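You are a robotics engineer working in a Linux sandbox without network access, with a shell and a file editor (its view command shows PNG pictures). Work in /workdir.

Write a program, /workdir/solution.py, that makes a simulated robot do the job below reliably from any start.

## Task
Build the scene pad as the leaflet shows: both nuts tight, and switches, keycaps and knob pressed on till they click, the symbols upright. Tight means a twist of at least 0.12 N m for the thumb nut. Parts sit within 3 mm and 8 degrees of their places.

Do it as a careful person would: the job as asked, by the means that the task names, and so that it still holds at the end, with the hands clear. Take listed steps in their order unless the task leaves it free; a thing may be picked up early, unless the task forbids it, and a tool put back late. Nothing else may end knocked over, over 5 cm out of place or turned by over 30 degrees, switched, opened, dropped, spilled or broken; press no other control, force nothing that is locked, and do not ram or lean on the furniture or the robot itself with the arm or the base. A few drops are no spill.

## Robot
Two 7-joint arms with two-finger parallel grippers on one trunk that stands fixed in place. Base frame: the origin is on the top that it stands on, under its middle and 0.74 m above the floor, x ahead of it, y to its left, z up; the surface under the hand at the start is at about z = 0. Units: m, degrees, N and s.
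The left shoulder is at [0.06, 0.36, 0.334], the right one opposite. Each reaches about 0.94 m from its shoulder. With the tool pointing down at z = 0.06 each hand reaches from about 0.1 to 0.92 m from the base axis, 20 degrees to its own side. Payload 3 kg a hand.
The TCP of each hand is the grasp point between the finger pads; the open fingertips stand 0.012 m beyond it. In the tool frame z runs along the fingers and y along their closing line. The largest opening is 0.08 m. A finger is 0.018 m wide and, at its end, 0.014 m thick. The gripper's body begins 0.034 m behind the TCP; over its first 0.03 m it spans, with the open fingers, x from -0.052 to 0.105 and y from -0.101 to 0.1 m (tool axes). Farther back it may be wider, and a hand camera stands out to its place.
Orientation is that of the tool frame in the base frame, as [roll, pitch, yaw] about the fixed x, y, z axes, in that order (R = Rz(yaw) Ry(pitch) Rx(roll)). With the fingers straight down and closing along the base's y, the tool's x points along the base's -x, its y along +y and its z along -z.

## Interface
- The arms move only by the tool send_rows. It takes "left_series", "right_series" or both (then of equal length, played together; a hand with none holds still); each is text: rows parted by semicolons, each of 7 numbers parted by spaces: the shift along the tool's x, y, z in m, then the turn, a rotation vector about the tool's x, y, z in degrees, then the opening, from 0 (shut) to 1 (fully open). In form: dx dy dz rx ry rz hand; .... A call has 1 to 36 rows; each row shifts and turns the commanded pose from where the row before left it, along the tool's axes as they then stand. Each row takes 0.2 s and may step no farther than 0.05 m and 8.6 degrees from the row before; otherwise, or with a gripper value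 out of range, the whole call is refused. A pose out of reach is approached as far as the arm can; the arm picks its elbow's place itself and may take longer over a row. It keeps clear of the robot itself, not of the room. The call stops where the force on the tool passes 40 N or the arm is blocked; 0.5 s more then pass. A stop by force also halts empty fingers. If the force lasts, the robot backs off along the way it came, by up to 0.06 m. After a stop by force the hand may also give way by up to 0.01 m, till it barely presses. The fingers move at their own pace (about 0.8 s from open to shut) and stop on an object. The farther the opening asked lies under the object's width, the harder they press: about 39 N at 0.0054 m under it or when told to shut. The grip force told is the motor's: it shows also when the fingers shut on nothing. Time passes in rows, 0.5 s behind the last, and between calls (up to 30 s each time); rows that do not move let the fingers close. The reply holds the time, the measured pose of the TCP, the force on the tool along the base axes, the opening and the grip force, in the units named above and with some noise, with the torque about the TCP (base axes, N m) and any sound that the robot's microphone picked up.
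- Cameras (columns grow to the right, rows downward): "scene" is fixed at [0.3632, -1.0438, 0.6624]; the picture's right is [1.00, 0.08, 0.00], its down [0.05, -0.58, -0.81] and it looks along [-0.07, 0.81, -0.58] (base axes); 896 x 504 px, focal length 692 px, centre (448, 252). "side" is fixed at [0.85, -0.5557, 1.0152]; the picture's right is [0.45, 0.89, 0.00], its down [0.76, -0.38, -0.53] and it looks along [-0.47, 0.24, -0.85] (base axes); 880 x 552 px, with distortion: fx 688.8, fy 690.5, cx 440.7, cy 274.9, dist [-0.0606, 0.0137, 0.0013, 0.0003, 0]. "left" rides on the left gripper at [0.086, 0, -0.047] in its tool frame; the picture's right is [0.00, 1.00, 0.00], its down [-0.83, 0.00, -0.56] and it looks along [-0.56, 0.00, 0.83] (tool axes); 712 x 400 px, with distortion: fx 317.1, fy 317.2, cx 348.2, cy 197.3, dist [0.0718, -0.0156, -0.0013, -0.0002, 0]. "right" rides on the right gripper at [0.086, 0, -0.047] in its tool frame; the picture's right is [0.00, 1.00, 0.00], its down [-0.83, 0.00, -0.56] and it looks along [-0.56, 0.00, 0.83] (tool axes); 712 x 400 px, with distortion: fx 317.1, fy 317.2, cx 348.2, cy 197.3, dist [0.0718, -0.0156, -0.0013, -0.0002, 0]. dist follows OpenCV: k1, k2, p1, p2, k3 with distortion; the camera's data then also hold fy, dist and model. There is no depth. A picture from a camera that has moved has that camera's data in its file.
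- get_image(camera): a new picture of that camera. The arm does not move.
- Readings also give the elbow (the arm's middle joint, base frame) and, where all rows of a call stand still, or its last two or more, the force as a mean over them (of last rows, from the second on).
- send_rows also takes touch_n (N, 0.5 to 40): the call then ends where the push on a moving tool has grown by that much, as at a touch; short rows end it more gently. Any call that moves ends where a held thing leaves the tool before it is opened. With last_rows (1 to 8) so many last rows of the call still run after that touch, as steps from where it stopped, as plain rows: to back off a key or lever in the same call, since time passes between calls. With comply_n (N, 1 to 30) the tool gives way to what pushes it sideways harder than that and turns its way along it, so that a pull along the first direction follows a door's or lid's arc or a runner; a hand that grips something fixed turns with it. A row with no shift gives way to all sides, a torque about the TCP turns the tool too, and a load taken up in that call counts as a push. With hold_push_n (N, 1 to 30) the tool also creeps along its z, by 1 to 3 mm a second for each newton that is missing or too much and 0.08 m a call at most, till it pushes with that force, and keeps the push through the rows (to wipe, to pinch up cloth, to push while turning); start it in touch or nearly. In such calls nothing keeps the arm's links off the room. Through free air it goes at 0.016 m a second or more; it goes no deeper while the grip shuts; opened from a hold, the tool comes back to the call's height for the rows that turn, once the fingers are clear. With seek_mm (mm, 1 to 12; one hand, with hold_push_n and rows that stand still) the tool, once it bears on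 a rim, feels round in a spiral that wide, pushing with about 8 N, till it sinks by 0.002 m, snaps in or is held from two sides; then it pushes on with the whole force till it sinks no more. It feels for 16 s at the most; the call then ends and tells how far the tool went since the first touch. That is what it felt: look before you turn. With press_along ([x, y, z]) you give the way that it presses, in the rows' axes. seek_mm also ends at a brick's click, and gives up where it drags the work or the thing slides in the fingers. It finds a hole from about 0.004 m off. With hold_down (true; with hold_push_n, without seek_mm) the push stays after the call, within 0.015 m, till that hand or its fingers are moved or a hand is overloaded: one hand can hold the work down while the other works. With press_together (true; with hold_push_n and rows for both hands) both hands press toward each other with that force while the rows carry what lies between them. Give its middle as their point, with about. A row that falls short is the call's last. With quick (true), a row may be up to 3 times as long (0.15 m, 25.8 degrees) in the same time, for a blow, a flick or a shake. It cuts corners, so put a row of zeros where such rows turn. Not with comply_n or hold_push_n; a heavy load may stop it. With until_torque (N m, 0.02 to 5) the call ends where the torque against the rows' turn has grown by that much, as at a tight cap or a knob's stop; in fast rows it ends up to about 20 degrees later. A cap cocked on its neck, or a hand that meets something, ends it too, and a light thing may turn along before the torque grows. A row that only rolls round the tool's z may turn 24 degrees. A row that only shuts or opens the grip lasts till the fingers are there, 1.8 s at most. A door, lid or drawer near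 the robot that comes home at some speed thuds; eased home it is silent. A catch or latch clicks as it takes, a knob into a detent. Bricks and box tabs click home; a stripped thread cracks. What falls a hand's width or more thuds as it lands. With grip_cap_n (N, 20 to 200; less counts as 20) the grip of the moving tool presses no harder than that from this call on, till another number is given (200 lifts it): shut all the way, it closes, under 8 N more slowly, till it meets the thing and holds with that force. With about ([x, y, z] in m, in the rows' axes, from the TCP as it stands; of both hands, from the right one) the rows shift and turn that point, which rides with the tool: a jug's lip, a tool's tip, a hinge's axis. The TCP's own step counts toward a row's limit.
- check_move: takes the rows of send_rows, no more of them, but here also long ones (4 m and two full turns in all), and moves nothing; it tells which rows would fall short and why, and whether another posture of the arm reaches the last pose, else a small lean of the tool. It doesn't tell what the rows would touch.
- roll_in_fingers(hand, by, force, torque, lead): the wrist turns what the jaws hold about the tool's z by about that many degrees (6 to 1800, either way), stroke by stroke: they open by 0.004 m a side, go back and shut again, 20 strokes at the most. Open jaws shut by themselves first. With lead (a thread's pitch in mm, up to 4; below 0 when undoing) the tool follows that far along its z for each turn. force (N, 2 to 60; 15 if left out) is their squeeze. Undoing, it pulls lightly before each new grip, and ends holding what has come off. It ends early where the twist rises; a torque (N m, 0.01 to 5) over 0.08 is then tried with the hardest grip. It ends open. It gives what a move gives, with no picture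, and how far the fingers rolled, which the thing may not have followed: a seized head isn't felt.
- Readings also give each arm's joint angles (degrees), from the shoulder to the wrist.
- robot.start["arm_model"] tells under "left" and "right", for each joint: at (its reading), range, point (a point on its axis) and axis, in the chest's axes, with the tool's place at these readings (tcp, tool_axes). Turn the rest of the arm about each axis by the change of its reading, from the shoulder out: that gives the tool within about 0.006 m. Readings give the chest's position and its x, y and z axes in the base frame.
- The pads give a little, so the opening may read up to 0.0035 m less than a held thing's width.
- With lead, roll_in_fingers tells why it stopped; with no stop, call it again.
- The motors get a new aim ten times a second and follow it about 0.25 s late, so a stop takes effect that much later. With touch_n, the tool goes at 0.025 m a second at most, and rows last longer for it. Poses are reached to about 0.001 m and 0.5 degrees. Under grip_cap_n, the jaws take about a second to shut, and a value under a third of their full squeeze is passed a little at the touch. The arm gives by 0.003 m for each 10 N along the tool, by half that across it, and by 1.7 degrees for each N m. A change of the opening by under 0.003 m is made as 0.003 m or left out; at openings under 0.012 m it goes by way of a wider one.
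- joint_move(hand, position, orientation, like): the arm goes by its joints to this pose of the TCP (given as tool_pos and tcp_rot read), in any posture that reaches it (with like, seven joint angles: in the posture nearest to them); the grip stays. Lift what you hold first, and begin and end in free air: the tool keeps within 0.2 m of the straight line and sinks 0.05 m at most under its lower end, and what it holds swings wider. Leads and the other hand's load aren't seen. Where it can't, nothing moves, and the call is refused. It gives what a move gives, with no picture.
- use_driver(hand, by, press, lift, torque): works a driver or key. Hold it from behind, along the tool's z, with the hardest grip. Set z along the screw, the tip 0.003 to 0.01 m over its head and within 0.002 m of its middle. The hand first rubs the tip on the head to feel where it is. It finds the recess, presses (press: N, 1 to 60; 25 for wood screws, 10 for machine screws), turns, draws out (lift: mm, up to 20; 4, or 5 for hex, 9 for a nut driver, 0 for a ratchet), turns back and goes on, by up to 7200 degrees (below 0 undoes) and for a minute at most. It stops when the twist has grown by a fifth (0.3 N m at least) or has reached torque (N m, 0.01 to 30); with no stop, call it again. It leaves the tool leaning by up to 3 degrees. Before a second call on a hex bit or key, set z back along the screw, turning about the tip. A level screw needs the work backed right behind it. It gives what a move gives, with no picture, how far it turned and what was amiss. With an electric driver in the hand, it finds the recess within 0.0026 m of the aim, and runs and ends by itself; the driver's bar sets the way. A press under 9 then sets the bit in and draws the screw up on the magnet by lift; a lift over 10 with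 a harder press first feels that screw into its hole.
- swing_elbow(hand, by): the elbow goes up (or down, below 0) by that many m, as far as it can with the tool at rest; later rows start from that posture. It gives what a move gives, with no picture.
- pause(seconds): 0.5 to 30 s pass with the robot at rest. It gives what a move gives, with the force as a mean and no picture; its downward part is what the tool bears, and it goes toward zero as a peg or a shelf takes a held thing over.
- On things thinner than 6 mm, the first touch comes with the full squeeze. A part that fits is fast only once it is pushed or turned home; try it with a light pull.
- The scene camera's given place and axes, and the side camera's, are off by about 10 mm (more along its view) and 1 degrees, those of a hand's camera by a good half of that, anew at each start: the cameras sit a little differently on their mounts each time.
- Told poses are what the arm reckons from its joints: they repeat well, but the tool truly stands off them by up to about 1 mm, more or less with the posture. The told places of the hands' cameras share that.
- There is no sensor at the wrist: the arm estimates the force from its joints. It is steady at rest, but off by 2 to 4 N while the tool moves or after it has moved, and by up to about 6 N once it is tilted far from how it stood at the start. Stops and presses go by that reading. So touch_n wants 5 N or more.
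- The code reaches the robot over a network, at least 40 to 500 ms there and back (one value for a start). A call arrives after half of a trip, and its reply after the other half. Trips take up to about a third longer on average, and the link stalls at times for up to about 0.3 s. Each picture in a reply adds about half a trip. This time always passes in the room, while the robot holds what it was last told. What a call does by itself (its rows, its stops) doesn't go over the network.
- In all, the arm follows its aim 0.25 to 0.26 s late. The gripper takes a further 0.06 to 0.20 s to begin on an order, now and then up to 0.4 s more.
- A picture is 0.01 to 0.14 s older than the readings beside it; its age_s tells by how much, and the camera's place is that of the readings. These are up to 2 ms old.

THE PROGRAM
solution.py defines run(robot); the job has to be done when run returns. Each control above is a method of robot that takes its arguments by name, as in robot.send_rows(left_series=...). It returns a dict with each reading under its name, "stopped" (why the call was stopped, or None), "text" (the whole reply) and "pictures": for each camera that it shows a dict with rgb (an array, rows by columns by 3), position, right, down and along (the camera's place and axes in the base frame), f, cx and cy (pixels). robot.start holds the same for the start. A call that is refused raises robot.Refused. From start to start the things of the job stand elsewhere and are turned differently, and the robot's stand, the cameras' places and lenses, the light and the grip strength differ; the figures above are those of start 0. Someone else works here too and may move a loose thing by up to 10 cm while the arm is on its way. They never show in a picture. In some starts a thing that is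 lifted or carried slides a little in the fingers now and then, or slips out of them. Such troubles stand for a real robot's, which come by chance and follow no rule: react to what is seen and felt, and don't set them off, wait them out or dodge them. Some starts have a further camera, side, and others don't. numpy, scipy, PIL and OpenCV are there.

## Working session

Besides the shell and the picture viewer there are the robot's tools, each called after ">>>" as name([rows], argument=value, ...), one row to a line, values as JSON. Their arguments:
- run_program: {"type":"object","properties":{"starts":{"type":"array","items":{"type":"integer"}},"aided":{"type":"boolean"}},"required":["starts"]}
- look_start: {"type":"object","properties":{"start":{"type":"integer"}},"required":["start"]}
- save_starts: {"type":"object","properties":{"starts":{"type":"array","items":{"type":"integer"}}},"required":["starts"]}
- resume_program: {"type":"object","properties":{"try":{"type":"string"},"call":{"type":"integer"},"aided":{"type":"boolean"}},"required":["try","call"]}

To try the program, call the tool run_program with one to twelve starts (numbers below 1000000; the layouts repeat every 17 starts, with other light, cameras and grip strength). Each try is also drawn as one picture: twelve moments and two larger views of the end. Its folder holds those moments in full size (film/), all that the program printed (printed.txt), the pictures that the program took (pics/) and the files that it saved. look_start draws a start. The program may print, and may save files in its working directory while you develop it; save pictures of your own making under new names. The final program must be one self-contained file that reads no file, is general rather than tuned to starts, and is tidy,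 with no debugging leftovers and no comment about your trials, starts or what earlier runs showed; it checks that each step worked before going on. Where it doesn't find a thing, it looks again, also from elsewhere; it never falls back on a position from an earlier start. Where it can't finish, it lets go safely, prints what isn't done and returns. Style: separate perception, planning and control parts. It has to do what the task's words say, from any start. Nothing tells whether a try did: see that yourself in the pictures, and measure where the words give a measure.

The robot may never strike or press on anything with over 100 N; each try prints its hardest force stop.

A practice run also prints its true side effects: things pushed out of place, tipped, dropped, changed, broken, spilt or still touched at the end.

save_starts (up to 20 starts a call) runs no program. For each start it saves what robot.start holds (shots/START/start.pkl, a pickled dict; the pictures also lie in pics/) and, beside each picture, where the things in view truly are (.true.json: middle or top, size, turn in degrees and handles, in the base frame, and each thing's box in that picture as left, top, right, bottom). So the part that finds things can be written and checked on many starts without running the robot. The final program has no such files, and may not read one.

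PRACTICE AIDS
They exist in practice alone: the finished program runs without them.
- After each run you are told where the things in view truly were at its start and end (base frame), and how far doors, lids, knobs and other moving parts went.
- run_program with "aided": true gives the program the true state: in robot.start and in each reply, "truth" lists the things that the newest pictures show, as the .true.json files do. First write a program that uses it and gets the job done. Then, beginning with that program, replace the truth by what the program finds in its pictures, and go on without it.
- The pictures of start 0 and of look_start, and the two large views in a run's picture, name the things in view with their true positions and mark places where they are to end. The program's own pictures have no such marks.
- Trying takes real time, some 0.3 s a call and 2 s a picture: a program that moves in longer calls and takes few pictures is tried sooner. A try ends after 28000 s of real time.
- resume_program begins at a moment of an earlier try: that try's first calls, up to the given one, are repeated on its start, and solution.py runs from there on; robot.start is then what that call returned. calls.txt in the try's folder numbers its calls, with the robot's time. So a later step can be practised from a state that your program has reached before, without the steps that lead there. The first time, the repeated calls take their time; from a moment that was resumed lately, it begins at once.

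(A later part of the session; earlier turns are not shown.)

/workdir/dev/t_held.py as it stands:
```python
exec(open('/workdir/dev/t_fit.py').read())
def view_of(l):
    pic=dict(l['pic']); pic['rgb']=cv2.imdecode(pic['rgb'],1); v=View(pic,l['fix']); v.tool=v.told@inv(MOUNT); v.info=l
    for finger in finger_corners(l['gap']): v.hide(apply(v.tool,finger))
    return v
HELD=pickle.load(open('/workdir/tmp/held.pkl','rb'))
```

```bash
cd /workdir && cat src/h_job.py
```

```text
# ======================================================================================================
# The job
# ======================================================================================================

THREAD_PITCH = 0.8 * MM
ROW_MARGIN = 5.5 * MM                                       # how far the fingers can open between the rows of keys
NUDGES = 0.5 * MM * np.array([(0, 0), (1, 0), (-1, 0), (0, 1), (0, -1), (2, 0), (-2, 0), (1, 1), (-1, -1), (1, -1), (-1, 1),
                              (3, 0), (-3, 0), (2, 1), (-2, -1), (2, -1), (-2, 1)])


class Job:
    def __init__(self, robot):
        self.link = Link(robot)
        self.room = Room([Arm(self.link, side) for side in SIDES])
        self.arm = self.room.arms[0]                        # the one at work; the other waits on its perch
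        self.calibrated = []
        self.dice = np.random.default_rng(0)
        self.bench = self.planner = None
        self.setbacks = 0

    @property
    def arms(self):
        """The arms that can be used, the one at work first; only that one while it holds something."""
        return [self.arm] if self.arm.kind else sorted(self.calibrated, key=lambda arm: arm is not self.arm)

    # ---- getting about -------------------------------------------------------------------------------

    def lift_clear(self):
        clear = hovering(self.arm.kind, self.arm.aim)
        if clear[2, 3] > self.arm.aim[2, 3] + 5 * MM:
            self.arm.move(clear, 0.015)

    def park(self):
        self.lift_clear()
        self.arm.travel(self.room, PERCH, self.dice)

    def go(self, arm, q):
        if arm is not self.arm:
            self.park()
            self.arm = arm
        self.lift_clear()
        arm.travel(self.room, q, self.dice)

    def go_over(self, arm, kind, tool):
        self.room.clutter = None
        q, _ = self.room.posture(arm, hovering(kind, tool), tool, arm.load)
        if q is None:
            raise NoWay(f"the place of the {kind.name} is out of reach")
        self.go(arm, q)

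    # ---- looking -------------------------------------------------------------------------------------

    def picture(self, arm):
        """A view with the held part, the robot and the leaflet marked as hiding the rest."""
        view = arm.look()
        if arm.kind:
            self.watch_hold(view)
            view.hide(box_corners(view.tool @ arm.held, arm.kind.size, MM))
        view.hide_balls(self.room.in_the_way(arm, arm.q), 2 * MM)
        if self.bench:
            view.hide(leaflet_corners(self.bench.leaflet), 8)
        return view

    def look(self):
        view = self.picture(self.arm)
        self.bench.note(view)
        return view

    def look_at(self, point, distance):
        outlook = self.planner.outlook(self.arms, point, distance)
        try:
            if outlook:
                self.go(*outlook)
                return self.look()
        except NoWay:
            return None

    def get_bearings(self):
        """Finds the leaflet and the base from high up."""
        for arm in self.room.arms:
            arm.rise(0.06)
        views = []
        for roll in (0, 50, -50, 0):
            for arm in sorted(self.room.arms, key=lambda arm: -arm.pose[0, 3]):
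                arm.travel(self.room, PERCH + roll * np.eye(7)[6], self.dice)
            views += [self.picture(arm) for arm in self.room.arms]
            leaflet, base = find_leaflet_and_base(views)
            if leaflet is not None and base is not None:
                break
        else:
            raise Setback("the base or the leaflet wasn't found")
        for arm in self.room.arms:
            arm.travel(self.room, PERCH, self.dice)
        self.room.furnish(leaflet, base[:3, 1])
        self.bench = Bench(leaflet, base)
        self.planner = Planner(self.room, self.bench)
        for view in views:
            self.bench.note_sheets(view.without(leaflet_corners(leaflet)))

    def calibrate(self, arm):
        """Learns from the bare base how the camera sits on the hand."""
        views = []
        for q in self.planner.calibration_postures(arm):
            self.go(arm, q)
            views.append(self.picture(arm))
            if len(views) == 1 and not self.bench.track_pad(views, wide=True):
                raise Setback("the base wasn't seen again")
        found = camera_fix_and_base(views, level(*place_of(self.bench.pad)[:2], 0, yaw_of(self.bench.pad)))
        if found is None:
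            raise Setback(f"the views of the {arm.side} camera don't agree")
        arm.camera_fix, self.bench.pad = found
        with suppress(NoWay):
            self.feel_deck(arm)
        for view in views:
            view.fix = arm.camera_fix
            self.bench.note(view)
        self.calibrated.append(arm)

    def feel_deck(self, arm):
        """Touches the base, and so learns how high over the fingertips the camera is."""
        touching = self.planner.easiest(arm, [self.bench.pad @ level(0, 0, DECK_Z, yaw) @ TIPS_TO_TOOL for yaw in (0, 180)])
        self.go_over(arm, NUT, touching)
        arm.grip(0)
        arm.move(raised(touching, 8 * MM), 0.02)
        if arm.touch(touching[2, 3] - 6 * MM):
            arm.table_z = tips_of(arm.pose)[2] - DECK_Z
            view = self.picture(arm)
            base = settle(base_edges, [view], self.bench.pad, (3 * MM, 3 * MM, 3 * MM, 0.2, 0.2, 1), (12, 8, 5, 3, 2, 1.5))
            error = (inv(base.pose) @ view.tool @ shift(z=FINGERTIP))[2, 3] - DECK_Z
            if base.support > 0.5 and abs(error) < 2.5 * MM:
                arm.camera_fix = inv(MOUNT) @ shift(z=-error) @ MOUNT @ arm.camera_fix
        self.lift_clear()
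        arm.grip(0.04)

    def examine(self, kind, lead):
        """The pose of the part that was seen at the lead, from a close look, or None."""
        view = self.look_at(place_of(lead), 0.24 if kind.name in SHEET_COLOURS else 0.16)
        leads = [pose for pose in self.bench.leads(kind, unlikely=True) if apart(pose, lead) < 0.03]
        if view and leads:
            sighting = discover(kind, view.before_robot(), min(leads, key=partial(apart, lead)))
            if sighting.support > kind.sure:
                return sighting.pose

    def find(self, kind):
        """The pose of a loose part of this kind; searches the table outward from the pad if none is known."""
        for _ in range(2):
            doubted = []
            while True:
                leads = [lead for lead in self.bench.leads(kind, unlikely=not len(self.bench.unseen))
                         if all(apart(lead, other) > 0.015 for other in doubted)]
                if leads:
                    part = self.examine(kind, leads[0])
                    if part is not None:
                        return part
                    doubted.append(leads[0])
                elif len(self.bench.unseen):
                    self.look_at(self.bench.next_to_search(), 0.32)
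                else:
                    break
            self.bench.search_anew()
        raise Setback(f"no {kind.name} was found")

    def see_again(self, kind, part):
        sighting = locate(kind, self.look().before_robot(), part)
        if sighting.support < 0.85 * kind.sure:
            raise Setback(f"the {kind.name} isn't where it was")
        return sighting.pose

    def watch_hold(self, view):
        """Measures the held part in the fingers, where it may have slid down."""
        arm, kind, held = self.arm, self.arm.kind, view.tool @ self.arm.held
        sheet = kind.name in SHEET_COLOURS
        sighting = recognise(kind, view, held, (2 * MM, 2 * MM, MM, 2, 2, 2) if sheet else (MM, MM, 0.2 * MM, 0.2, 0.2, 1))
        if sighting.support < kind.sure + 0.13:
            spreads = (2 * MM, 2 * MM, 2 * MM, 4, 4, 4) if sheet else (0.4 * MM, 0.4 * MM, MM, 2, 2, 2)
            slid = best(recognise(kind, view, raised(held, -depth * MM), spreads) for depth in range(-4, 14))
            if slid.support > sighting.support + (0 if sheet else 0.15):
                sighting = slid
        arm.held_well = sighting.support > 0.85 * kind.sure
        if arm.held_well:
            arm.held = inv(view.tool) @ sighting.pose

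    def watch_pad(self, earlier=()):
        """Measures the held part and the pad in a new view, which is returned."""
        view = self.picture(self.arm)
        if not self.arm.held_well:
            raise Setback(f"the {self.arm.kind.name} doesn't sit well in the fingers")
        if not self.bench.track_pad([*earlier, view]) and not self.bench.track_pad([view], wide=True):
            self.find_pad()
            raise Setback("the pad wasn't where it had been")
        return view

    def find_pad(self):
        for distance in (0.22, 0.36):
            view = self.look_at(place_of(self.bench.pad), distance)
            if view and (self.bench.track_pad([view]) or self.bench.track_pad([view], wide=True)):
                return
        raise Setback("the pad wasn't found")

    def left_in_seat(self, seat):
        """The pose of a small part that an earlier try has left standing in the seat, or None."""
        view = self.look_at(place_of(self.bench.pad @ seat.pose), 0.15)
        if view and self.bench.track_pad([view]):
            sighting = best(settle(shape, [view], raised(self.bench.pad @ seat.pose, height), (MM, MM, 2 * MM, 3, 3, 4))
                            for shape in (seat.edges, seat.kind.marks) for height in np.arange(0, seat.entry + 2 * MM, 2 * MM))
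            if sighting.support > seat.kind.sure + 0.1:
                return sighting.pose

    # ---- taking and putting down ---------------------------------------------------------------------

    def take(self, kind, part, plan):
        arm, sheet = plan.arm, kind.name in SHEET_COLOURS
        self.go_over(arm, kind, part @ plan.grip)
        arm.grip(opening_for(kind))
        part = self.see_again(kind, part)
        near = raised(part @ plan.grip, max(0.026 if kind is BOARD else 0.018, 0.06 - (plan.grip @ MOUNT)[2, 3]))
        if not arm.can_reach(near, part @ plan.grip):
            raise NoWay(f"the {arm.side} hand can't get at the {kind.name} this way")
        arm.move(near, 0.02)
        part = self.see_again(kind, part)
        tool = part @ plan.grip
        arm.move(raised(tool, 0.018), 0.02)
        arm.steer(raised(tool, 0.016), 0.8 * MM)
        over_table = lowest_point(plan.grip)
        arm.touch(tool[2, 3] - (0 if sheet else over_table + 4 * MM))
        error = arm.pose[2, 3] - tool[2, 3] + (0 if sheet else over_table)
        if error > 3 * MM:
            raise NoWay(f"the fingers met something at the {kind.name}")
        if not sheet:                                       # the table that was felt gives the part's true height
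            part = raised(part, error)
            arm.table_z = part[2, 3]
            arm.rise(over_table + 0.3 * MM)
        self.close_on(kind, part)
        self.bench.taken(kind, part)
        arm.rise(0.012, 4 * MM)
        self.lift_clear()
        self.picture(arm)

    def close_on(self, kind, part):
        arm, opening = self.arm, self.arm.opening
        arm.grip(0)
        if not -5 * MM < arm.gap - kind.width < 0.4 * kind.size[0]:
            arm.grip(opening)
            raise NoWay(f"the fingers missed the {kind.name}")
        arm.kind, arm.held, arm.held_gap = kind, inv(arm.pose) @ part, arm.gap
        if kind.name not in SHEET_COLOURS:
            arm.held[1, 3] = 0.0

    def retake(self, seat, part):
        """Takes hold of a part that stands in its seat, which also sets it straight."""
        plan = self.planner.at_seat(self.arms, seat)
        part = self.bench.pad @ level(*apply(inv(self.bench.pad), place_of(part)))
        self.go_over(plan.arm, seat.kind, part @ plan.grip)
        self.arm.grip(seat.kind.width + ROW_MARGIN)
        self.arm.steer(raised(part @ plan.grip, 0.014), 0.5 * MM)
        self.arm.touch((part @ plan.grip)[2, 3])
        self.close_on(seat.kind, part)

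    def release(self, kind, margin):
        self.arm.kind = None
        self.arm.grip(kind.width + margin)

    def set_down(self, goal):
        """Puts the held part on the table."""
        arm, kind = self.arm, self.arm.kind
        tool = goal @ inv(arm.held)
        self.go_over(arm, kind, tool)
        self.look()
        if not fingers_clear(tool, opening_for(kind), self.bench.clutter()):
            raise Setback("the free spot is taken")
        tool = goal @ inv(arm.held)
        arm.move(raised(tool, 0.025), 0.02)
        arm.touch(tool[2, 3] - 4 * MM)
        part = arm.pose @ arm.held
        self.release(kind, 0.012)
        self.bench.laid_down(kind, part)
        self.lift_clear()

    def put_aside(self):
        arm = self.arm
        self.lift_clear()
        plans = self.planner.aside(arm.kind, [Plan(0, arm, inv(arm.held), None)])
        if not plans:
            raise Setback(f"there is no room to put the {arm.kind.name} down")
        self.set_down(plans[0].goal)

    # ---- fitting -------------------------------------------------------------------------------------

    def insert(self, seat, goal):
        """Lowers the held part into its seat as far as it goes lightly."""
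        arm, sheet = self.arm, seat.kind.name in SHEET_COLOURS

        def over_seat(height):
            return raised(self.bench.pad @ goal @ inv(arm.held), height)

        self.go_over(arm, seat.kind, over_seat(0))
        if sheet:                                           # step aside, since the sheet hides the pad
            arm.move(frame(-0.08 * self.bench.pad[:3, 1] * np.sign(self.bench.pad[:3, 1] @ arm.aim[:3, 0] + 0.5)) @ arm.aim, 0.02)
        overview = self.watch_pad()
        arm.move(hovering(seat.kind, over_seat(0)), 0.02)
        arm.move(over_seat(seat.entry + 0.015), 0.02)
        arm.move(over_seat(seat.entry + 3 * MM), 4 * MM)
        drift = np.zeros(3)
        for nudge in NUDGES:
            for _ in range(2):
                self.watch_pad([overview] if sheet else [])
                target, before = frame(-drift) @ over_seat(seat.entry + 3 * MM) @ shift(*nudge), arm.aim
                arm.steer(target, lever=0.1 if sheet else 0.01)
                if norm(place_of(arm.aim) - place_of(before)) < 1.5 * MM:
                    break
            start = arm.pose
            arm.touch(start[2, 3] - self.over_home(seat) - MM)
            if self.over_home(seat) < seat.entered:
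                return
            drift = np.clip(tips_of(arm.pose) - tips_of(start), -0.5 * MM, 0.5 * MM) * [1, 1, 0]
            arm.rise(start[2, 3] - arm.pose[2, 3], 4 * MM)
        raise Setback(f"the {seat.label} didn't go in")

    def over_home(self, seat):
        """How far the held part is over its place."""
        return (self.arm.pose @ self.arm.held)[2, 3] - self.arm.table_z - seat.pose[2, 3]

    def screw_tight(self, seat):
        """Turns the held nut down its stud till it has resisted twice, and then a little more."""
        arm, stops = self.arm, 0
        slid = arm.held[2, 3] - FINGERTIP - NUT.grips[0][2, 3]
        if slid > 1.5 * MM:
            self.release(NUT, ROW_MARGIN)
            arm.rise(-slid, 2 * MM)
            arm.held[2, 3] -= slid
        arm.kind = None
        while stops < 2:
            if self.over_home(seat) < -2.5 * MM:
                raise Setback(f"the {seat.label} doesn't get tight")
            reason = arm.screw(600, THREAD_PITCH, 0.2)
            if reason and "twist" not in reason:
                raise Setback(f"the {seat.label} can't be turned: {reason}")
            stops += bool(reason)
        if self.over_home(seat) > 2.5 * MM:
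            arm.screw(-720, -THREAD_PITCH, 0.3)
            raise Setback(f"the {seat.label} jammed on its way down")
        arm.screw(90, THREAD_PITCH, 0.3)

    def press_top(self, seat, height):
        """Presses with the shut fingers on a part that stands that far over its place."""
        arm = self.arm
        top = self.bench.pad @ seat.pose
        top[2, 3] = arm.table_z + seat.pose[2, 3] + height + seat.kind.size[2]
        top = top @ turn("z", round(yaw_of(inv(top) @ arm.pose @ DOWN) / 180) * 180) @ TIPS_TO_TOOL
        arm.rise(top[2, 3] + 0.01 - arm.pose[2, 3], 5 * MM)
        arm.grip(0)
        arm.steer(raised(top, 0.007), 0.5 * MM)
        arm.touch(top[2, 3] - height - 2 * MM)
        arm.press(37, 0.012)

    def fasten(self, seat, clicks):
        """Makes the part, which the fingers hold in its seat, fast; the fingers let go of it in any case."""
        arm, kind, height = self.arm, seat.kind, self.over_home(seat)
        try:
            if kind.name in SHEET_COLOURS:
                arm.press(9, 0.02)
                if self.over_home(seat) > 2.2 * MM:
                    raise Setback(f"the {seat.label} doesn't lie flat")
            elif kind is NUT:
                self.screw_tight(seat)
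            elif kind is not SWITCH and self.link.clicks == clicks:
                arm.press(24, height + MM)
        finally:
            self.release(kind, 0.012 if kind.name in SHEET_COLOURS else ROW_MARGIN)
        if kind.name not in SHEET_COLOURS and kind is not NUT:
            if self.link.clicks == clicks:
                self.press_top(seat, height)
            if self.link.clicks == clicks:
                raise Setback(f"the {seat.label} didn't click")

    def try_to_take(self, kind, part, plan):
        """Tells whether the part was taken; a way that doesn't work isn't planned again."""
        try:
            self.take(kind, part, plan)
        except NoWay as setback:
            if self.arm.kind:
                raise
            print(f"Trying another way, as {setback}.")
            self.planner.failed.append((plan.arm, part @ plan.grip))
        return self.arm.kind is not None

    def move_aside(self, kind, part, plans):
        if self.try_to_take(kind, part, plans[0]):
            self.set_down(plans[0].goal)

    def make_room(self, part):
        """Moves the nearest loose part that can be taken away from this one."""
        for kind, lead in self.bench.neighbours(part):
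            neighbour = self.examine(kind, lead)
            plans = [] if neighbour is None else self.planner.out_of_corner(self.arms, kind, neighbour)
            if plans:
                return self.move_aside(kind, neighbour, plans)
        self.planner.failed.clear()
        raise Setback("a part lies out of reach")

    def fetch(self, seat):
        """Takes a part for the seat, by way of a free spot if it lies awkwardly. Returns its goal in the pad."""
        kind = seat.kind
        for attempt in range(16):
            part = self.find(kind)
            direct = self.planner.to_seat(self.arms, part, seat)
            cost = direct[0].cost if direct else np.inf
            detours = self.planner.out_of_corner(self.arms, kind, part) if cost > EASY + 20 * attempt else []
            if detours and detours[0].cost < cost - 15:
                self.move_aside(kind, part, detours)
            elif direct:
                fair = [plan for plan in direct if plan.cost < cost + 40]
                plan = fair[self.setbacks % len(fair)]
                if self.try_to_take(kind, part, plan):
                    return plan.goal
            else:
                self.make_room(part)
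        raise Setback(f"the {kind.name} couldn't be taken")

    def mount(self, seat):
        kind = seat.kind
        part = self.left_in_seat(seat) if self.setbacks and kind.name not in SHEET_COLOURS else None
        if part is None:
            goal = self.fetch(seat)
        else:
            self.retake(seat, part)
            goal = seat.pose
        clicks = self.link.clicks
        if part is None or kind is not NUT or self.over_home(seat) > seat.entered:
            self.insert(seat, goal)
        self.fasten(seat, clicks)
        self.bench.mounted.append(seat)

    # ---- the whole -----------------------------------------------------------------------------------

    def recover(self):
        if self.arm.kind:
            self.put_aside()
        self.lift_clear()

    def persist(self, action, *arguments, tries=7):
        """Tries again after each setback, with empty fingers; raises the last one if nothing helps."""
        for self.setbacks in range(tries):
            try:
                if self.setbacks:
                    self.recover()
                return action(*arguments)
            except Setback as setback:
                print(f"Setback: {setback}.")
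                if isinstance(setback, Dropped):
                    self.bench.dropped(setback.kind, setback.place)
                if self.setbacks == tries - 1:
                    raise

    def build(self):
        self.get_bearings()
        for arm in self.room.arms:
            with suppress(Setback):
                self.persist(self.calibrate, arm, tries=3)
        if not self.calibrated:
            raise Setback("no camera could be calibrated")
        for seat in SEATS:
            self.persist(self.mount, seat)

    def finish(self):
        """Puts down what is still held, takes the hands away and tells what isn't done."""
        if self.bench:
            with suppress(Setback):
                self.persist(self.recover, tries=3)
            with suppress(Setback):
                self.persist(self.park, tries=3)
        missing = [seat.label for seat in SEATS if not self.bench or seat not in self.bench.mounted]
        print(f"Not done: {', '.join(missing)}." if missing else "The scene pad is built.")


def run(robot):
    job = Job(robot)
    try:
        job.build()
    except Setback as setback:
        print(f"Giving up: {setback}.")
    job.finish()
```

```bash
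cd /workdir && cat build.py dev/ed.py dev/x_log.py dev/q1.py dev/q2.py dev/lib.py dev/t_b3.py dev/sl.sh; ls dev; du -sh runs; df -h /workdir | tail -1
```

```text
import glob, sys
files = sorted(glob.glob('/workdir/src/*.py')) + ['/workdir/dev/' + a for a in sys.argv[1:]]
text = ''.join(open(f).read() for f in files)
compile(text, 'solution.py', 'exec')
open('/workdir/solution.py', 'w').write(text)
print(len(text.splitlines()), 'lines')
def sub(p,*pairs):
    p='/workdir/src/'+p; s=open(p).read()
    for a,b in zip(pairs[::2],pairs[1::2]):
        assert s.count(a)==1,(p,a,s.count(a)); s=s.replace(a,b)
    open(p,'w').write(s)
def between(p,a,b,new):
    p='/workdir/src/'+p; s=open(p).read(); assert s.count(a)==1,(p,a,s.count(a)); i=s.index(a); j=s.index(b,i+1) if b else len(s)
    open(p,'w').write(s[:i]+new+s[j:])

import pickle, builtins, time
np.set_printoptions(precision=3, suppress=True, linewidth=170)
_LOG = open('log.txt', 'w'); PICS = []
def note(*a): builtins.print(*a, file=_LOG, flush=True)
_call = Link.call
Link.count = 0
def _logged(self, name, **k):
    t = self.readings['time_s']
    try: r = _call(self, name, **k)
    except self.robot.Refused as e:
        note('   REFUSED', name, str(e)[:100], np.round(k.get('like', []))); raise
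    Link.count += 1
    if name == 'get_image':
        self.last = r; return r
    side = k.get('hand') or ('left' if 'left_series' in k else 'right')
    lines = [l for l in r['text'].split('\n') if not l.startswith(('left_', 'right_', 'time_s', 'chest', 'head', 'stops so', 'right joints allow', 'left joints allow'))]
    opts = {a: b for a, b in k.items() if a not in ('hand', 'position', 'orientation', 'like', 'left_series', 'right_series')}
    what = 'joint' if name == 'joint_move' else '%d rows' % (k[side + '_series'].count(';') + 1) if name == 'send_rows' else name
    extra = ' dq %s' % np.round(np.array(r[side + '_joint angles']) - k['like']).astype(int).tolist() if 'like' in k else ''
    note('   #%d %.1f %s %s %s' % (Link.count, r['time_s'], side[0], what, opts or ''), np.round(np.array(r[side + '_tool_pos']) * 1e3, 1).tolist(), r[side + '_tcp_rot'], 'q', np.round(r[side + '_joint angles']).astype(int).tolist(), extra, 'F', r[side + '_force'], 'Mz %.2f gap %.1f' % (r[side + '_moment'][2], r[side + '_finger_gap'] * 1e3), ' / '.join(l[:230] for l in lines).replace("; the commanded pose now lies on the row's line, as far along as the tool got", ''))
    return r
Link.call = _logged
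def _can(self, *poses):
    steps = [untwist(inv(a) @ b) for a, b in zip((self.aim, *poses), poses)]
    text = self.link.robot.check_move(**self.rows(steps))['text']; Link.count += 1
    note('   #%d check' % Link.count, text[:260].replace('\n', ' ')); return 'fall short' not in text
Arm.can_reach = _can
_look = Arm.look
def _looked(self):
    v = _look(self); r = self.link.last
    pic = dict(r['pictures'][self.side]); pic['rgb'] = cv2.imencode('.png', pic['rgb'])[1]
    PICS.append(dict(n=Link.count, side=self.side, pic=pic, fix=self.camera_fix, gap=self.gap, readings={k: x for k, x in self.link.readings.items() if k not in ('pictures', 'text', 'truth')}, truth=r.get('truth')))
    v.number = len(PICS) - 1
    note('   #%d picture %d' % (Link.count, v.number))
    return v
Arm.look = _looked
def save(): pickle.dump(PICS, open('log.pkl', 'wb'))

_depth = [0]
def _short(x):
    if isinstance(x, np.ndarray) and x.shape == (4, 4): return fmt(x)
    if isinstance(x, Sighting): return '%s %.2f/%d' % (fmt(x.pose), x.support, x.count)
    if isinstance(x, Kind): return x.name
    if isinstance(x, Seat): return x.label
    if isinstance(x, Arm): return x.side
    if isinstance(x, Plan): return 'Plan(%.0f %s %s)' % (x.cost, x.arm.side[0], fmt(x.grip))
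    if isinstance(x, View): return 'view%d' % getattr(x, 'number', -1)
    if isinstance(x, (list, tuple)): return '(' + ', '.join(_short(y) for y in x[:3]) + (' ..%d' % len(x) if len(x) > 3 else '') + ')'
    if isinstance(x, float): return '%.4f' % x
    if callable(x): return getattr(x, '__name__', None) or x.func.__name__ + ' ' + ' '.join(a for a in x.args if isinstance(a, str))
    return str(x)[:60].replace('\n', '')
def _wrap(owner, name, before=True, after=True):
    f = getattr(owner, name)
    def g(self, *a, **k):
        if before: note('>', name, _short(a), k or '')
        t = time.process_time()
        try: r = f(self, *a, **k)
        except Setback as e:
            if before and not hasattr(e, 'told'): e.told = 1; note('! SETBACK in', name, e)
            raise
        if after and (r is not None or not before): note('<', name, _short(r), '%.1fs' % (time.process_time() - t))
        return r
    setattr(owner, name, g)
for _n in 'get_bearings calibrate feel_deck examine find take set_down put_aside insert screw_tight press_top fasten retake left_in_seat find_pad mount recover turn_over inspect'.split():
    if hasattr(Job, _n): _wrap(Job, _n)
for _n in 'to_seat aside out_of_corner outlook'.split(): _wrap(Planner, _n, False)
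for _n in 'touch press screw'.split(): _wrap(Arm, _n, False)
_wrap(Bench, 'next_to_search', False)
FITS = []; _settle = settle; _quiet = [0]
def settle(shape, views, guess, *a, **k):
    s = _settle(shape, views, guess, *a, **k)
    if not _quiet[0]:
        import sys
        who = sys._getframe(1).f_code.co_name
        FITS.append(dict(who=who, shape=_short(shape), views=[getattr(v, 'number', -1) for v in views], guess=guess, pose=s.pose, support=s.support))
        note('  fit', who, _short(shape), [getattr(v, 'number', -1) for v in views], _short(s), 'moved', fmt(inv(guess) @ s.pose), *(['in hand', fmt(inv(views[0].tool) @ s.pose)] if 'hold' in who else []))
    return s
_discover = discover
def discover(kind, view, rough):
    _quiet[0] = 1; s = _discover(kind, view, rough); _quiet[0] = 0
    FITS.append(dict(who='discover', shape=kind.name + '_edges', views=[view.number], guess=rough, pose=s.pose, support=s.support))
    note('  discover', kind.name, view.number, _short(s), 'from', fmt(rough)); return s
_cfb = camera_fix_and_base
def camera_fix_and_base(views, guess):
    r = _cfb(views, guess); note('  camera', _short(r)); return r
_run = run
def save(): pickle.dump(PICS, open('log.pkl', 'wb')); pickle.dump(FITS, open('fits.pkl', 'wb'))
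def run(robot):
    try: _run(robot)
    except Exception:
        import traceback; note(traceback.format_exc()); builtins.print(traceback.format_exc()[-600:])
    finally: save()
_insert = Job.insert
def _inserted(self, seat, goal):
    _insert(self, seat, goal)
    arm = self.arm; view = self.picture(arm); pad = self.bench.pad
    self.bench.track_pad([view])
    note('  ENTERED', seat.label, arm.side, view.number, 'over %.2f' % (self.over_home(seat) * 1e3), 'table %.2f' % (arm.table_z * 1e3), 'seat-held in tool', np.round(1e3 * (place_of(inv(view.tool) @ self.bench.pad @ goal) - place_of(arm.held)), 2), 'pad z %.2f' % (self.bench.pad[2, 3] * 1e3))
    self.bench.pad = pad
Job.insert = _inserted

def _build(self):
    self.get_bearings()
    for arm in self.room.arms:
        self.persist(self.calibrate, arm, tries=3)
    for seat in SEATS:
        if seat.label in ('board','plate','record switch','minus switch','record cap','minus cap','knob'):
            try: self.persist(self.mount, seat, tries=3)
            except Setback:
                if seat.label in ('board','plate'): raise
Job.build = _build

for _n in 'try_to_take move_aside make_room'.split(): _wrap(Job, _n)
def _build(self):
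    self.get_bearings()
    for arm in self.room.arms:
        self.persist(self.calibrate, arm, tries=3)
    way = -np.sign(self.bench.leaflet[1, 3])
    def hard(p): return min(norm(p[:2] - (0.06, 0.36)), norm(p[:2] - (0.06, -0.36)), norm(p[:2]) + 0.05)
    for p in ((0.2, 0.36), (0.1, 0.22), (0.1, 0.5), (0.2, -0.36), (0.1, -0.22), (0.1, -0.5), (0.1, 0.05), (0.1, -0.05)):
        if len(self.bench.unseen) and norm(self.bench.unseen[:, :2] - p, axis=1).min() < 0.05:
            self.look_at(np.r_[p, 0], 0.3)
    todo = sorted([b for b in self.bench.blobs if hard(b.place) < 0.145], key=lambda b: hard(b.place))
    note('TODO', [(b.name, np.round(b.place * 1e3)) for b in todo])
    for b in todo[:2]:
        for attempt in range(9):
            try:
                self.recover()
                for name in [b.name] + LOOK_ALIKES.get(b.name, []) + ['switch']:
                    kind = SMALL_KINDS[name]; part = self.examine(kind, frame(b.place))
                    if part is not None: break
                if part is None: print('gone', b.name, np.round(b.place[:2] * 1e3), attempt); break
                plans = self.planner.out_of_corner(self.arms, kind, part)
                if not plans:
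                    print('NO PLAN', b.name, np.round(b.place[:2] * 1e3)); self.make_room(part); continue
                g = plans[0].grip
                print(kind.name, np.round(place_of(part)[:2] * 1e3), 'r %.0f' % (1e3 * hard(place_of(part))), plans[0].arm.side, 'tilt %.0f' % np.degrees(np.arcsin(g[2, 0])), 'skew %.0f' % wrap(yaw_of(g), 90), 'off %.1f' % (1e3 * norm(tips_of(g)[:2])))
                if self.try_to_take(kind, part, plans[0]):
                    self.set_down(plans[0].goal)
                    again = self.examine(kind, plans[0].goal)
                    print('  moved', None if again is None else np.round(untwist(inv(plans[0].goal) @ again)[[0, 1, 5]] * [1e3, 1e3, 1], 1)); break
            except Setback as e: print('Setback', e)
Job.build = _build
def _finish(self):
    with suppress(Setback): self.recover(); self.park()
Job.finish = _finish
"""exec's the source modules into one namespace for offline work"""
import glob, pickle, sys, time
for _f in sorted(glob.glob('/workdir/src/*.py')) + ['/workdir/dev/show.py']:
    exec(compile(open(_f).read(), _f, 'exec'))
np.set_printoptions(precision=3, suppress=True, linewidth=170)
def load(run):
    out = []
    for l in pickle.load(open(f'/workdir/runs/{run}/log.pkl', 'rb')):
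        pic = dict(l['pic'])
        if pic['rgb'].ndim < 3: pic['rgb'] = cv2.imdecode(pic['rgb'], 1)
        v = View(pic, l['fix']); v.tool = v.told @ inv(MOUNT); v.info = l; v.side = l.get('side') or l.get('hand')
        for finger in finger_corners(l['gap']): v.hide(apply(v.tool, finger))
        if 'readings' in l:
            class A: pass
            v.arms = []
            for s in SIDES:
                a = A(); a.side = s; a.chain = Chain(s, RANGES); a.q = np.array(l['readings'][s + '_joint angles']); v.arms.append(a)
        out.append(v)
    return out
RANGES = [[-164, 164], [-99, 99], [-164, 164], [6, 174], [-164, 164], [-33, 179], [-209, 119]]
exec(open('/workdir/dev/lib.py').read())
exec(open('/workdir/dev/truth.py').read().split('if __name__')[0])
import os
if not os.path.exists('tmp/kv.pkl'):
    keep=[]
    for run in sorted(glob.glob('runs/03[89]_*')):
        s=int(run.split('start')[1]); 
        if run.startswith('runs/038') and s not in (1,5,7,12): continue
        T=truth(s); K=[t for t in T if 'knob' in t['name']]
        if not K: continue
        c=np.array(K[0]['centre']); 
        for n,v in enumerate(load(os.path.basename(run))):
            eye=place_of(v.camera); loc=apply(inv(v.camera),c)
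            if n<(22 if s==1 else 99) and loc[2]>0.03 and v.shows(v.project(c),30) and (np.abs(c-eye)[:2]<min(1.5*eye[2],0.33)).all() and eye[2]<0.5: keep.append((s,n,c,v.info))
    pickle.dump(keep,open('tmp/kv.pkl','wb'))
KV=pickle.load(open('tmp/kv.pkl','rb'))
def view_of(l):
    pic=dict(l['pic']); pic['rgb']=cv2.imdecode(pic['rgb'],1); v=View(pic,l['fix']); v.tool=v.told@inv(MOUNT)
    for finger in finger_corners(l['gap']): v.hide(apply(v.tool, finger))
    return v
def maps(view,w):
    eye, cell = place_of(view.camera), 2 * MM
    grid = ground(eye, min(1.6 * eye[2], 0.4), cell) + [0, 0, 8 * MM]
    tints = view.plan(cv2.GaussianBlur(view.tints, (0, 0), max(0.5, 0.4 * cell * view.lens[0, 0] / eye[2])), grid)
    shown = view.plan(np.ones(view.hidden.shape, np.uint8), grid)
    table = cv2.medianBlur(np.clip(128 + 100 * tints, 0, 255).astype(np.uint8), 31) / np.float32(100) - 1.275
    tints = (tints - table) * shown[..., None]
    light=view.tints[...,0]
    fine=np.abs(cv2.GaussianBlur(light,(0,0),0.7)-cv2.GaussianBlur(light,(0,0),2))
    detail=view.plan(cv2.GaussianBlur(fine,(0,0),1.5),grid); base=np.median(detail[shown>0])
    energy = cv2.GaussianBlur(norm(tints * np.float32([0.6, 1, 0.7]), axis=2)+w*np.maximum(detail-1.5*base,0), (0, 0), 1.0)
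    lumps = cv2.GaussianBlur(np.minimum(energy, 0.35), (0, 0), 2.8)
    return grid,energy,lumps,shown,base
if __name__=='__main__':
  out=[];ims=[]
  for s,n,c,l in KV:
    v=view_of(l); row=[]
    for w in (0,4):
        grid,energy,lumps,shown,base=maps(v,w); d=norm(grid[...,:2]-c[:2],axis=2)
        row+=[lumps[d<0.014].max(), np.percentile(lumps[shown>0],50)]
    got=[b.name for b in blobs(v) if norm(b.place[:2]-c[:2])<0.018]
    out.append('%d/%d d%.0f %s %.2f %.2f (%.2f)'%(s,n,1e3*norm(place_of(v.camera)-c),got,row[0],row[2],row[3]))
  print(len(out)); print(' | '.join(out))
#!/bin/bash
# sl.sh RUN [width]: the log without joint angles and plain orientations
bash /workdir/dev/cl.sh $1 400 | sed -E 's/ q \[[^]]*\]//; s/ Mz -?[0-9.]+//; s/\{.touch_n.: ([0-9.]+)\}/touch\1/; s/ \((left|right) hand\): the force on the tool passed its limit/ LIMIT/; s/\(the readings are.*//; s/ moved \[[^]]*\] in hand/ in hand/' | cut -c1-${2:-170}
base0.py
base4.pkl
cal1.py
cal2.py
cal3.py
cal4.pkl
cal4.py
cal9.pkl
cl.sh
core0.py
ed.py
geo.py
ins.py
kin0.py
lg.sh
lib.py
mont.py
q1.py
q2.py
rooms.pkl
show.py
sl.sh
t_b2.py
t_b3.py
t_blob.py
t_cal.py
t_fit.py
t_held.py
t_keep.py
t_keep2.py
t_keep3.py
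t_kin.py
t_knob0.py
t_knob1.py
t_knob2.py
t_knob3.py
t_knob4.py
t_knob5.py
t_knob6.py
t_leaf.py
t_plan.py
t_probe.py
t_reach.py
t_regress.py
t_room.py
t_spot.py
t_sw0.py
t_sw1.py
t_sw2.py
t_sw3.py
t_why.py
truth.py
v.py
vm.py
x1.py
x10.py
x2.py
x3.py
x4.py
x5.py
x6.py
x7.py
x8.py
x9.py
x_hand.py
x_log.py
y1.py
y2.py
y3.py
y4.py
y5.py
y6.py
2.6G	runs
/dev/vda        252G  4.2G   78G   6% /
```

```bash
cd /workdir && ls runs | tr '\n' ' '; echo; cat dev/t_plan.py dev/t_regress.py dev/truth.py dev/show.py
```

```text
002_start9 003_start4 004_start4 005_start9 006_start9 007_start0 008_start0 009_start0 010_start0 011_start0 012_start0 013_start0 014_start0 015_start0 016_start0 017_start0 018_start0 019_start0 020_start0 021_start0 022_start0 022_start1 022_start10 022_start11 022_start2 022_start3 022_start4 022_start5 022_start6 022_start7 022_start8 022_start9 023_start0 023_start1 023_start10 023_start11 023_start12 023_start13 023_start15 023_start2 023_start4 023_start6 023_start8 023_start9 024_start0 025_start0 025_start3 025_start8 025_start9 026_start0 026_start9 027_start0 027_start9 028_start0 028_start2 028_start4 028_start8 029_start0 029_start2 029_start4 029_start8 030_start4 031_start0 031_start2 031_start4 031_start8 032_start0 032_start16 032_start4 032_start7 033_start0 033_start1 033_start12 033_start15 033_start3 033_start9 034_start0 035_start0 036_start0 037_start10 037_start11 037_start6 037_start8 038_start1 038_start10 038_start12 038_start14 038_start15 038_start16 038_start2 038_start3 038_start5 038_start6 038_start7 038_start9 039_start10 039_start14 039_start15 039_start16 039_start2 039_start3 039_start6 039_start9 
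exec(open('/workdir/dev/t_reach.py').read().split("if __name__=='__main__':\n  for")[0])
def kind_of(name):
    w=name.split()
    return {'thumb':NUT,'key':SWITCH,'volume':KNOB}.get(w[0]) or CAPS.get(w[0])
for s in map(int,sys.argv[1:]):
    room,arms,B=room_of(s); L=R[{3:2,7:2,5:4,14:2,16:0}.get(s,s)][0]
    bench=Bench(L,B); pl=Planner(room,bench); bench.sheets={}
    T=[t for t in truth(s) if t['size'][0]<0.03]
    bench.blobs=[Blob(np.array([*t['centre'][:2],0]),kind_of(t['name']).name,0.2) for t in T]
    out=[]; t0=time.time(); side={'left':0,'right':0}
    order={k.kind.name:i for i,k in reversed(list(enumerate(SEATS)))}
    for t in sorted(T,key=lambda t:(order[kind_of(t['name']).name],norm(np.array(t['centre'][:2])-B[:2,3]))):
        k=kind_of(t['name']); P=level(*t['centre'][:2],0,t['yaw']); seat=SEATS[order[k.name]]
        plans=pl.to_seat(arms,P,seat)
        if not plans or plans[0].cost>EASY:
            p2=pl.out_of_corner(arms,k,P)
            g=p2[0].grip if p2 else None
            out.append('%s(%d,%d) %s->%s'%(k.name,*P[:2,3]*1e3,'%.0f'%plans[0].cost if plans else '-', '%.0f %s t%.0f k%.0f o%.0f'%(p2[0].cost,p2[0].arm.side[0],np.degrees(np.arcsin(g[2,0])),wrap(yaw_of(g),90),1e3*norm(tips_of(g)[:2])) if p2 else 'NONE'))
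        else: side[plans[0].arm.side]+=1
        bench.taken(k,P)
    print(s,len(T),side,'; '.join(out),'%.0fs'%(time.time()-t0),flush=True)
# refits logged fits with the present models
exec(open('/workdir/dev/t_held.py').read())
from collections import defaultdict
KINDS={k.name:k for k in [BOARD,PLATE,NUT,SWITCH,KNOB,*CAPS.values()]}
res=defaultdict(list)
for run in sys.argv[1:]:
    L=pickle.load(open(f'runs/{run}/log.pkl','rb')); seen=set()
    for f in pickle.load(open(f'runs/{run}/fits.pkl','rb')):
        n=f['views'][0]; name=f['shape'].replace('cap_edges ','').replace('_edges','')
        if name not in KINDS or (n,f['who']) in seen or name in SHEET_COLOURS: continue
        seen.add((n,f['who'])); k=KINDS[name]; v=view_of(L[n])
        if f['who']=='watch_hold': res[name,'held'].append((f['support'],settle(k.marks,[v],f['guess'],(MM,MM,0.2*MM,0.2,0.2,1)).support))
        elif f['who'] in('discover','<genexpr>'):
            s=locate(k,v,f['pose']); res[name,f['who']].append((f['support'],s.support,settle(k.marks,[v],s.pose,ON_TABLE,(2,1.5)).support))
for key in sorted(res):
    a=np.array(res[key]); a=a[np.argsort(a[:,1])]
    print(key,len(a),'mean',a.mean(0).round(2),'lowest',' '.join('/'.join('%.2f'%x for x in r) for r in a[:5]))
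import json,glob,numpy as np
def truth(s):
    out=[]
    for f in sorted(glob.glob(f'/workdir/shots/{s}/pics/*.true.json')):
        for t in json.load(open(f))['things']:
            if not any(o['name']==t['name'] and np.allclose(o['centre'],t['centre'],atol=0.003) for o in out): out.append(t)
    return out
if __name__=='__main__':
    for s in range(17):
        T=truth(s)
        print(s,' | '.join('%s %.3f %.3f z%.0f %d t%d'%(t['name'].split()[-1],*t['centre'][:2],t['centre'][2]*1e3,t['yaw'],t['tilt']) for t in T if t['name'] in('scene pad base','scene pad board','switch plate','leaflet','parts rest')), len(T))


def overlay(v, pose, shape, scale=4, pad=15, box=None):
    T = inv(v.camera) @ pose
    e = moved(T, shape(place_of(inv(T))))
    shown, uv, n = in_picture(v, e)
    h, w = v.rgb.shape[:2]
    if not len(uv): return v.rgb.astype(np.uint8)
    a = np.clip(uv.min(0) - pad, 0, [w - 2, h - 2]).astype(int); b = np.clip(uv.max(0) + pad, 2, [w, h]).astype(int)
    if box: a, b = np.array(box[:2]), np.array(box[2:])
    im = cv2.resize(v.rgb[a[1]:b[1], a[0]:b[0]], None, fx=scale, fy=scale, interpolation=cv2.INTER_CUBIC).clip(0, 255).astype(np.uint8)
    off, g = trace(v, uv, n, e.hue[shown], 1.5)
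    for p, o, s in zip((uv - a + 0.5) * scale - 0.5, off, g):
        cv2.circle(im, tuple(np.round(p).astype(int)), 1, (0, 255, 255) if s > FAINT and abs(o) < 0.6 else (255, 0, 255), -1)
    return im


def contact_sheet(ims, name, cols=4):
    h = max(i.shape[0] for i in ims); w = max(i.shape[1] for i in ims)
    W = np.zeros((h * ((len(ims) + cols - 1) // cols), w * cols, 3), np.uint8)
    for j, i in enumerate(ims): W[j // cols * h:j // cols * h + i.shape[0], j % cols * w:j % cols * w + i.shape[1]] = i
    cv2.imwrite(name, W[..., ::-1])


def rectified(v, T, x0, x1, y0, y1, res, step):
    X, Y = np.meshgrid(np.arange(x0, x1, res), np.arange(y1, y0, -res))
    im = v.sample(v.project(apply(T, np.stack([X, Y, 0 * X], -1)))).astype(np.uint8)
    if step:
        o = im.copy()
        for x in np.arange(np.ceil(x0 / step) * step, x1, step):
            u = int(round((x - x0) / res)); cv2.line(o, (u, 0), (u, im.shape[0]), (0, 255, 255), 1); cv2.putText(im, '%d' % round(x * 1e3), (u + 1, 10), 0, 0.33, (255, 255, 0))
        for y in np.arange(np.ceil(y0 / step) * step, y1, step):
            u = int(round((y1 - y) / res)); cv2.line(o, (0, u), (im.shape[1], u), (0, 255, 255), 1); cv2.putText(im, '%d' % round(y * 1e3), (1, u - 1), 0, 0.33, (255, 255, 0))
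        im = cv2.addWeighted(im, 0.75, o, 0.25, 0)
    return im


def fmt(T):
    r = Rotation.from_matrix(T[:3, :3]).as_euler('xyz', degrees=True)
    return '[%.2f %.2f %.2f | %.2f %.2f %.2f]' % (*T[:3, 3] * 1e3, *r)
```

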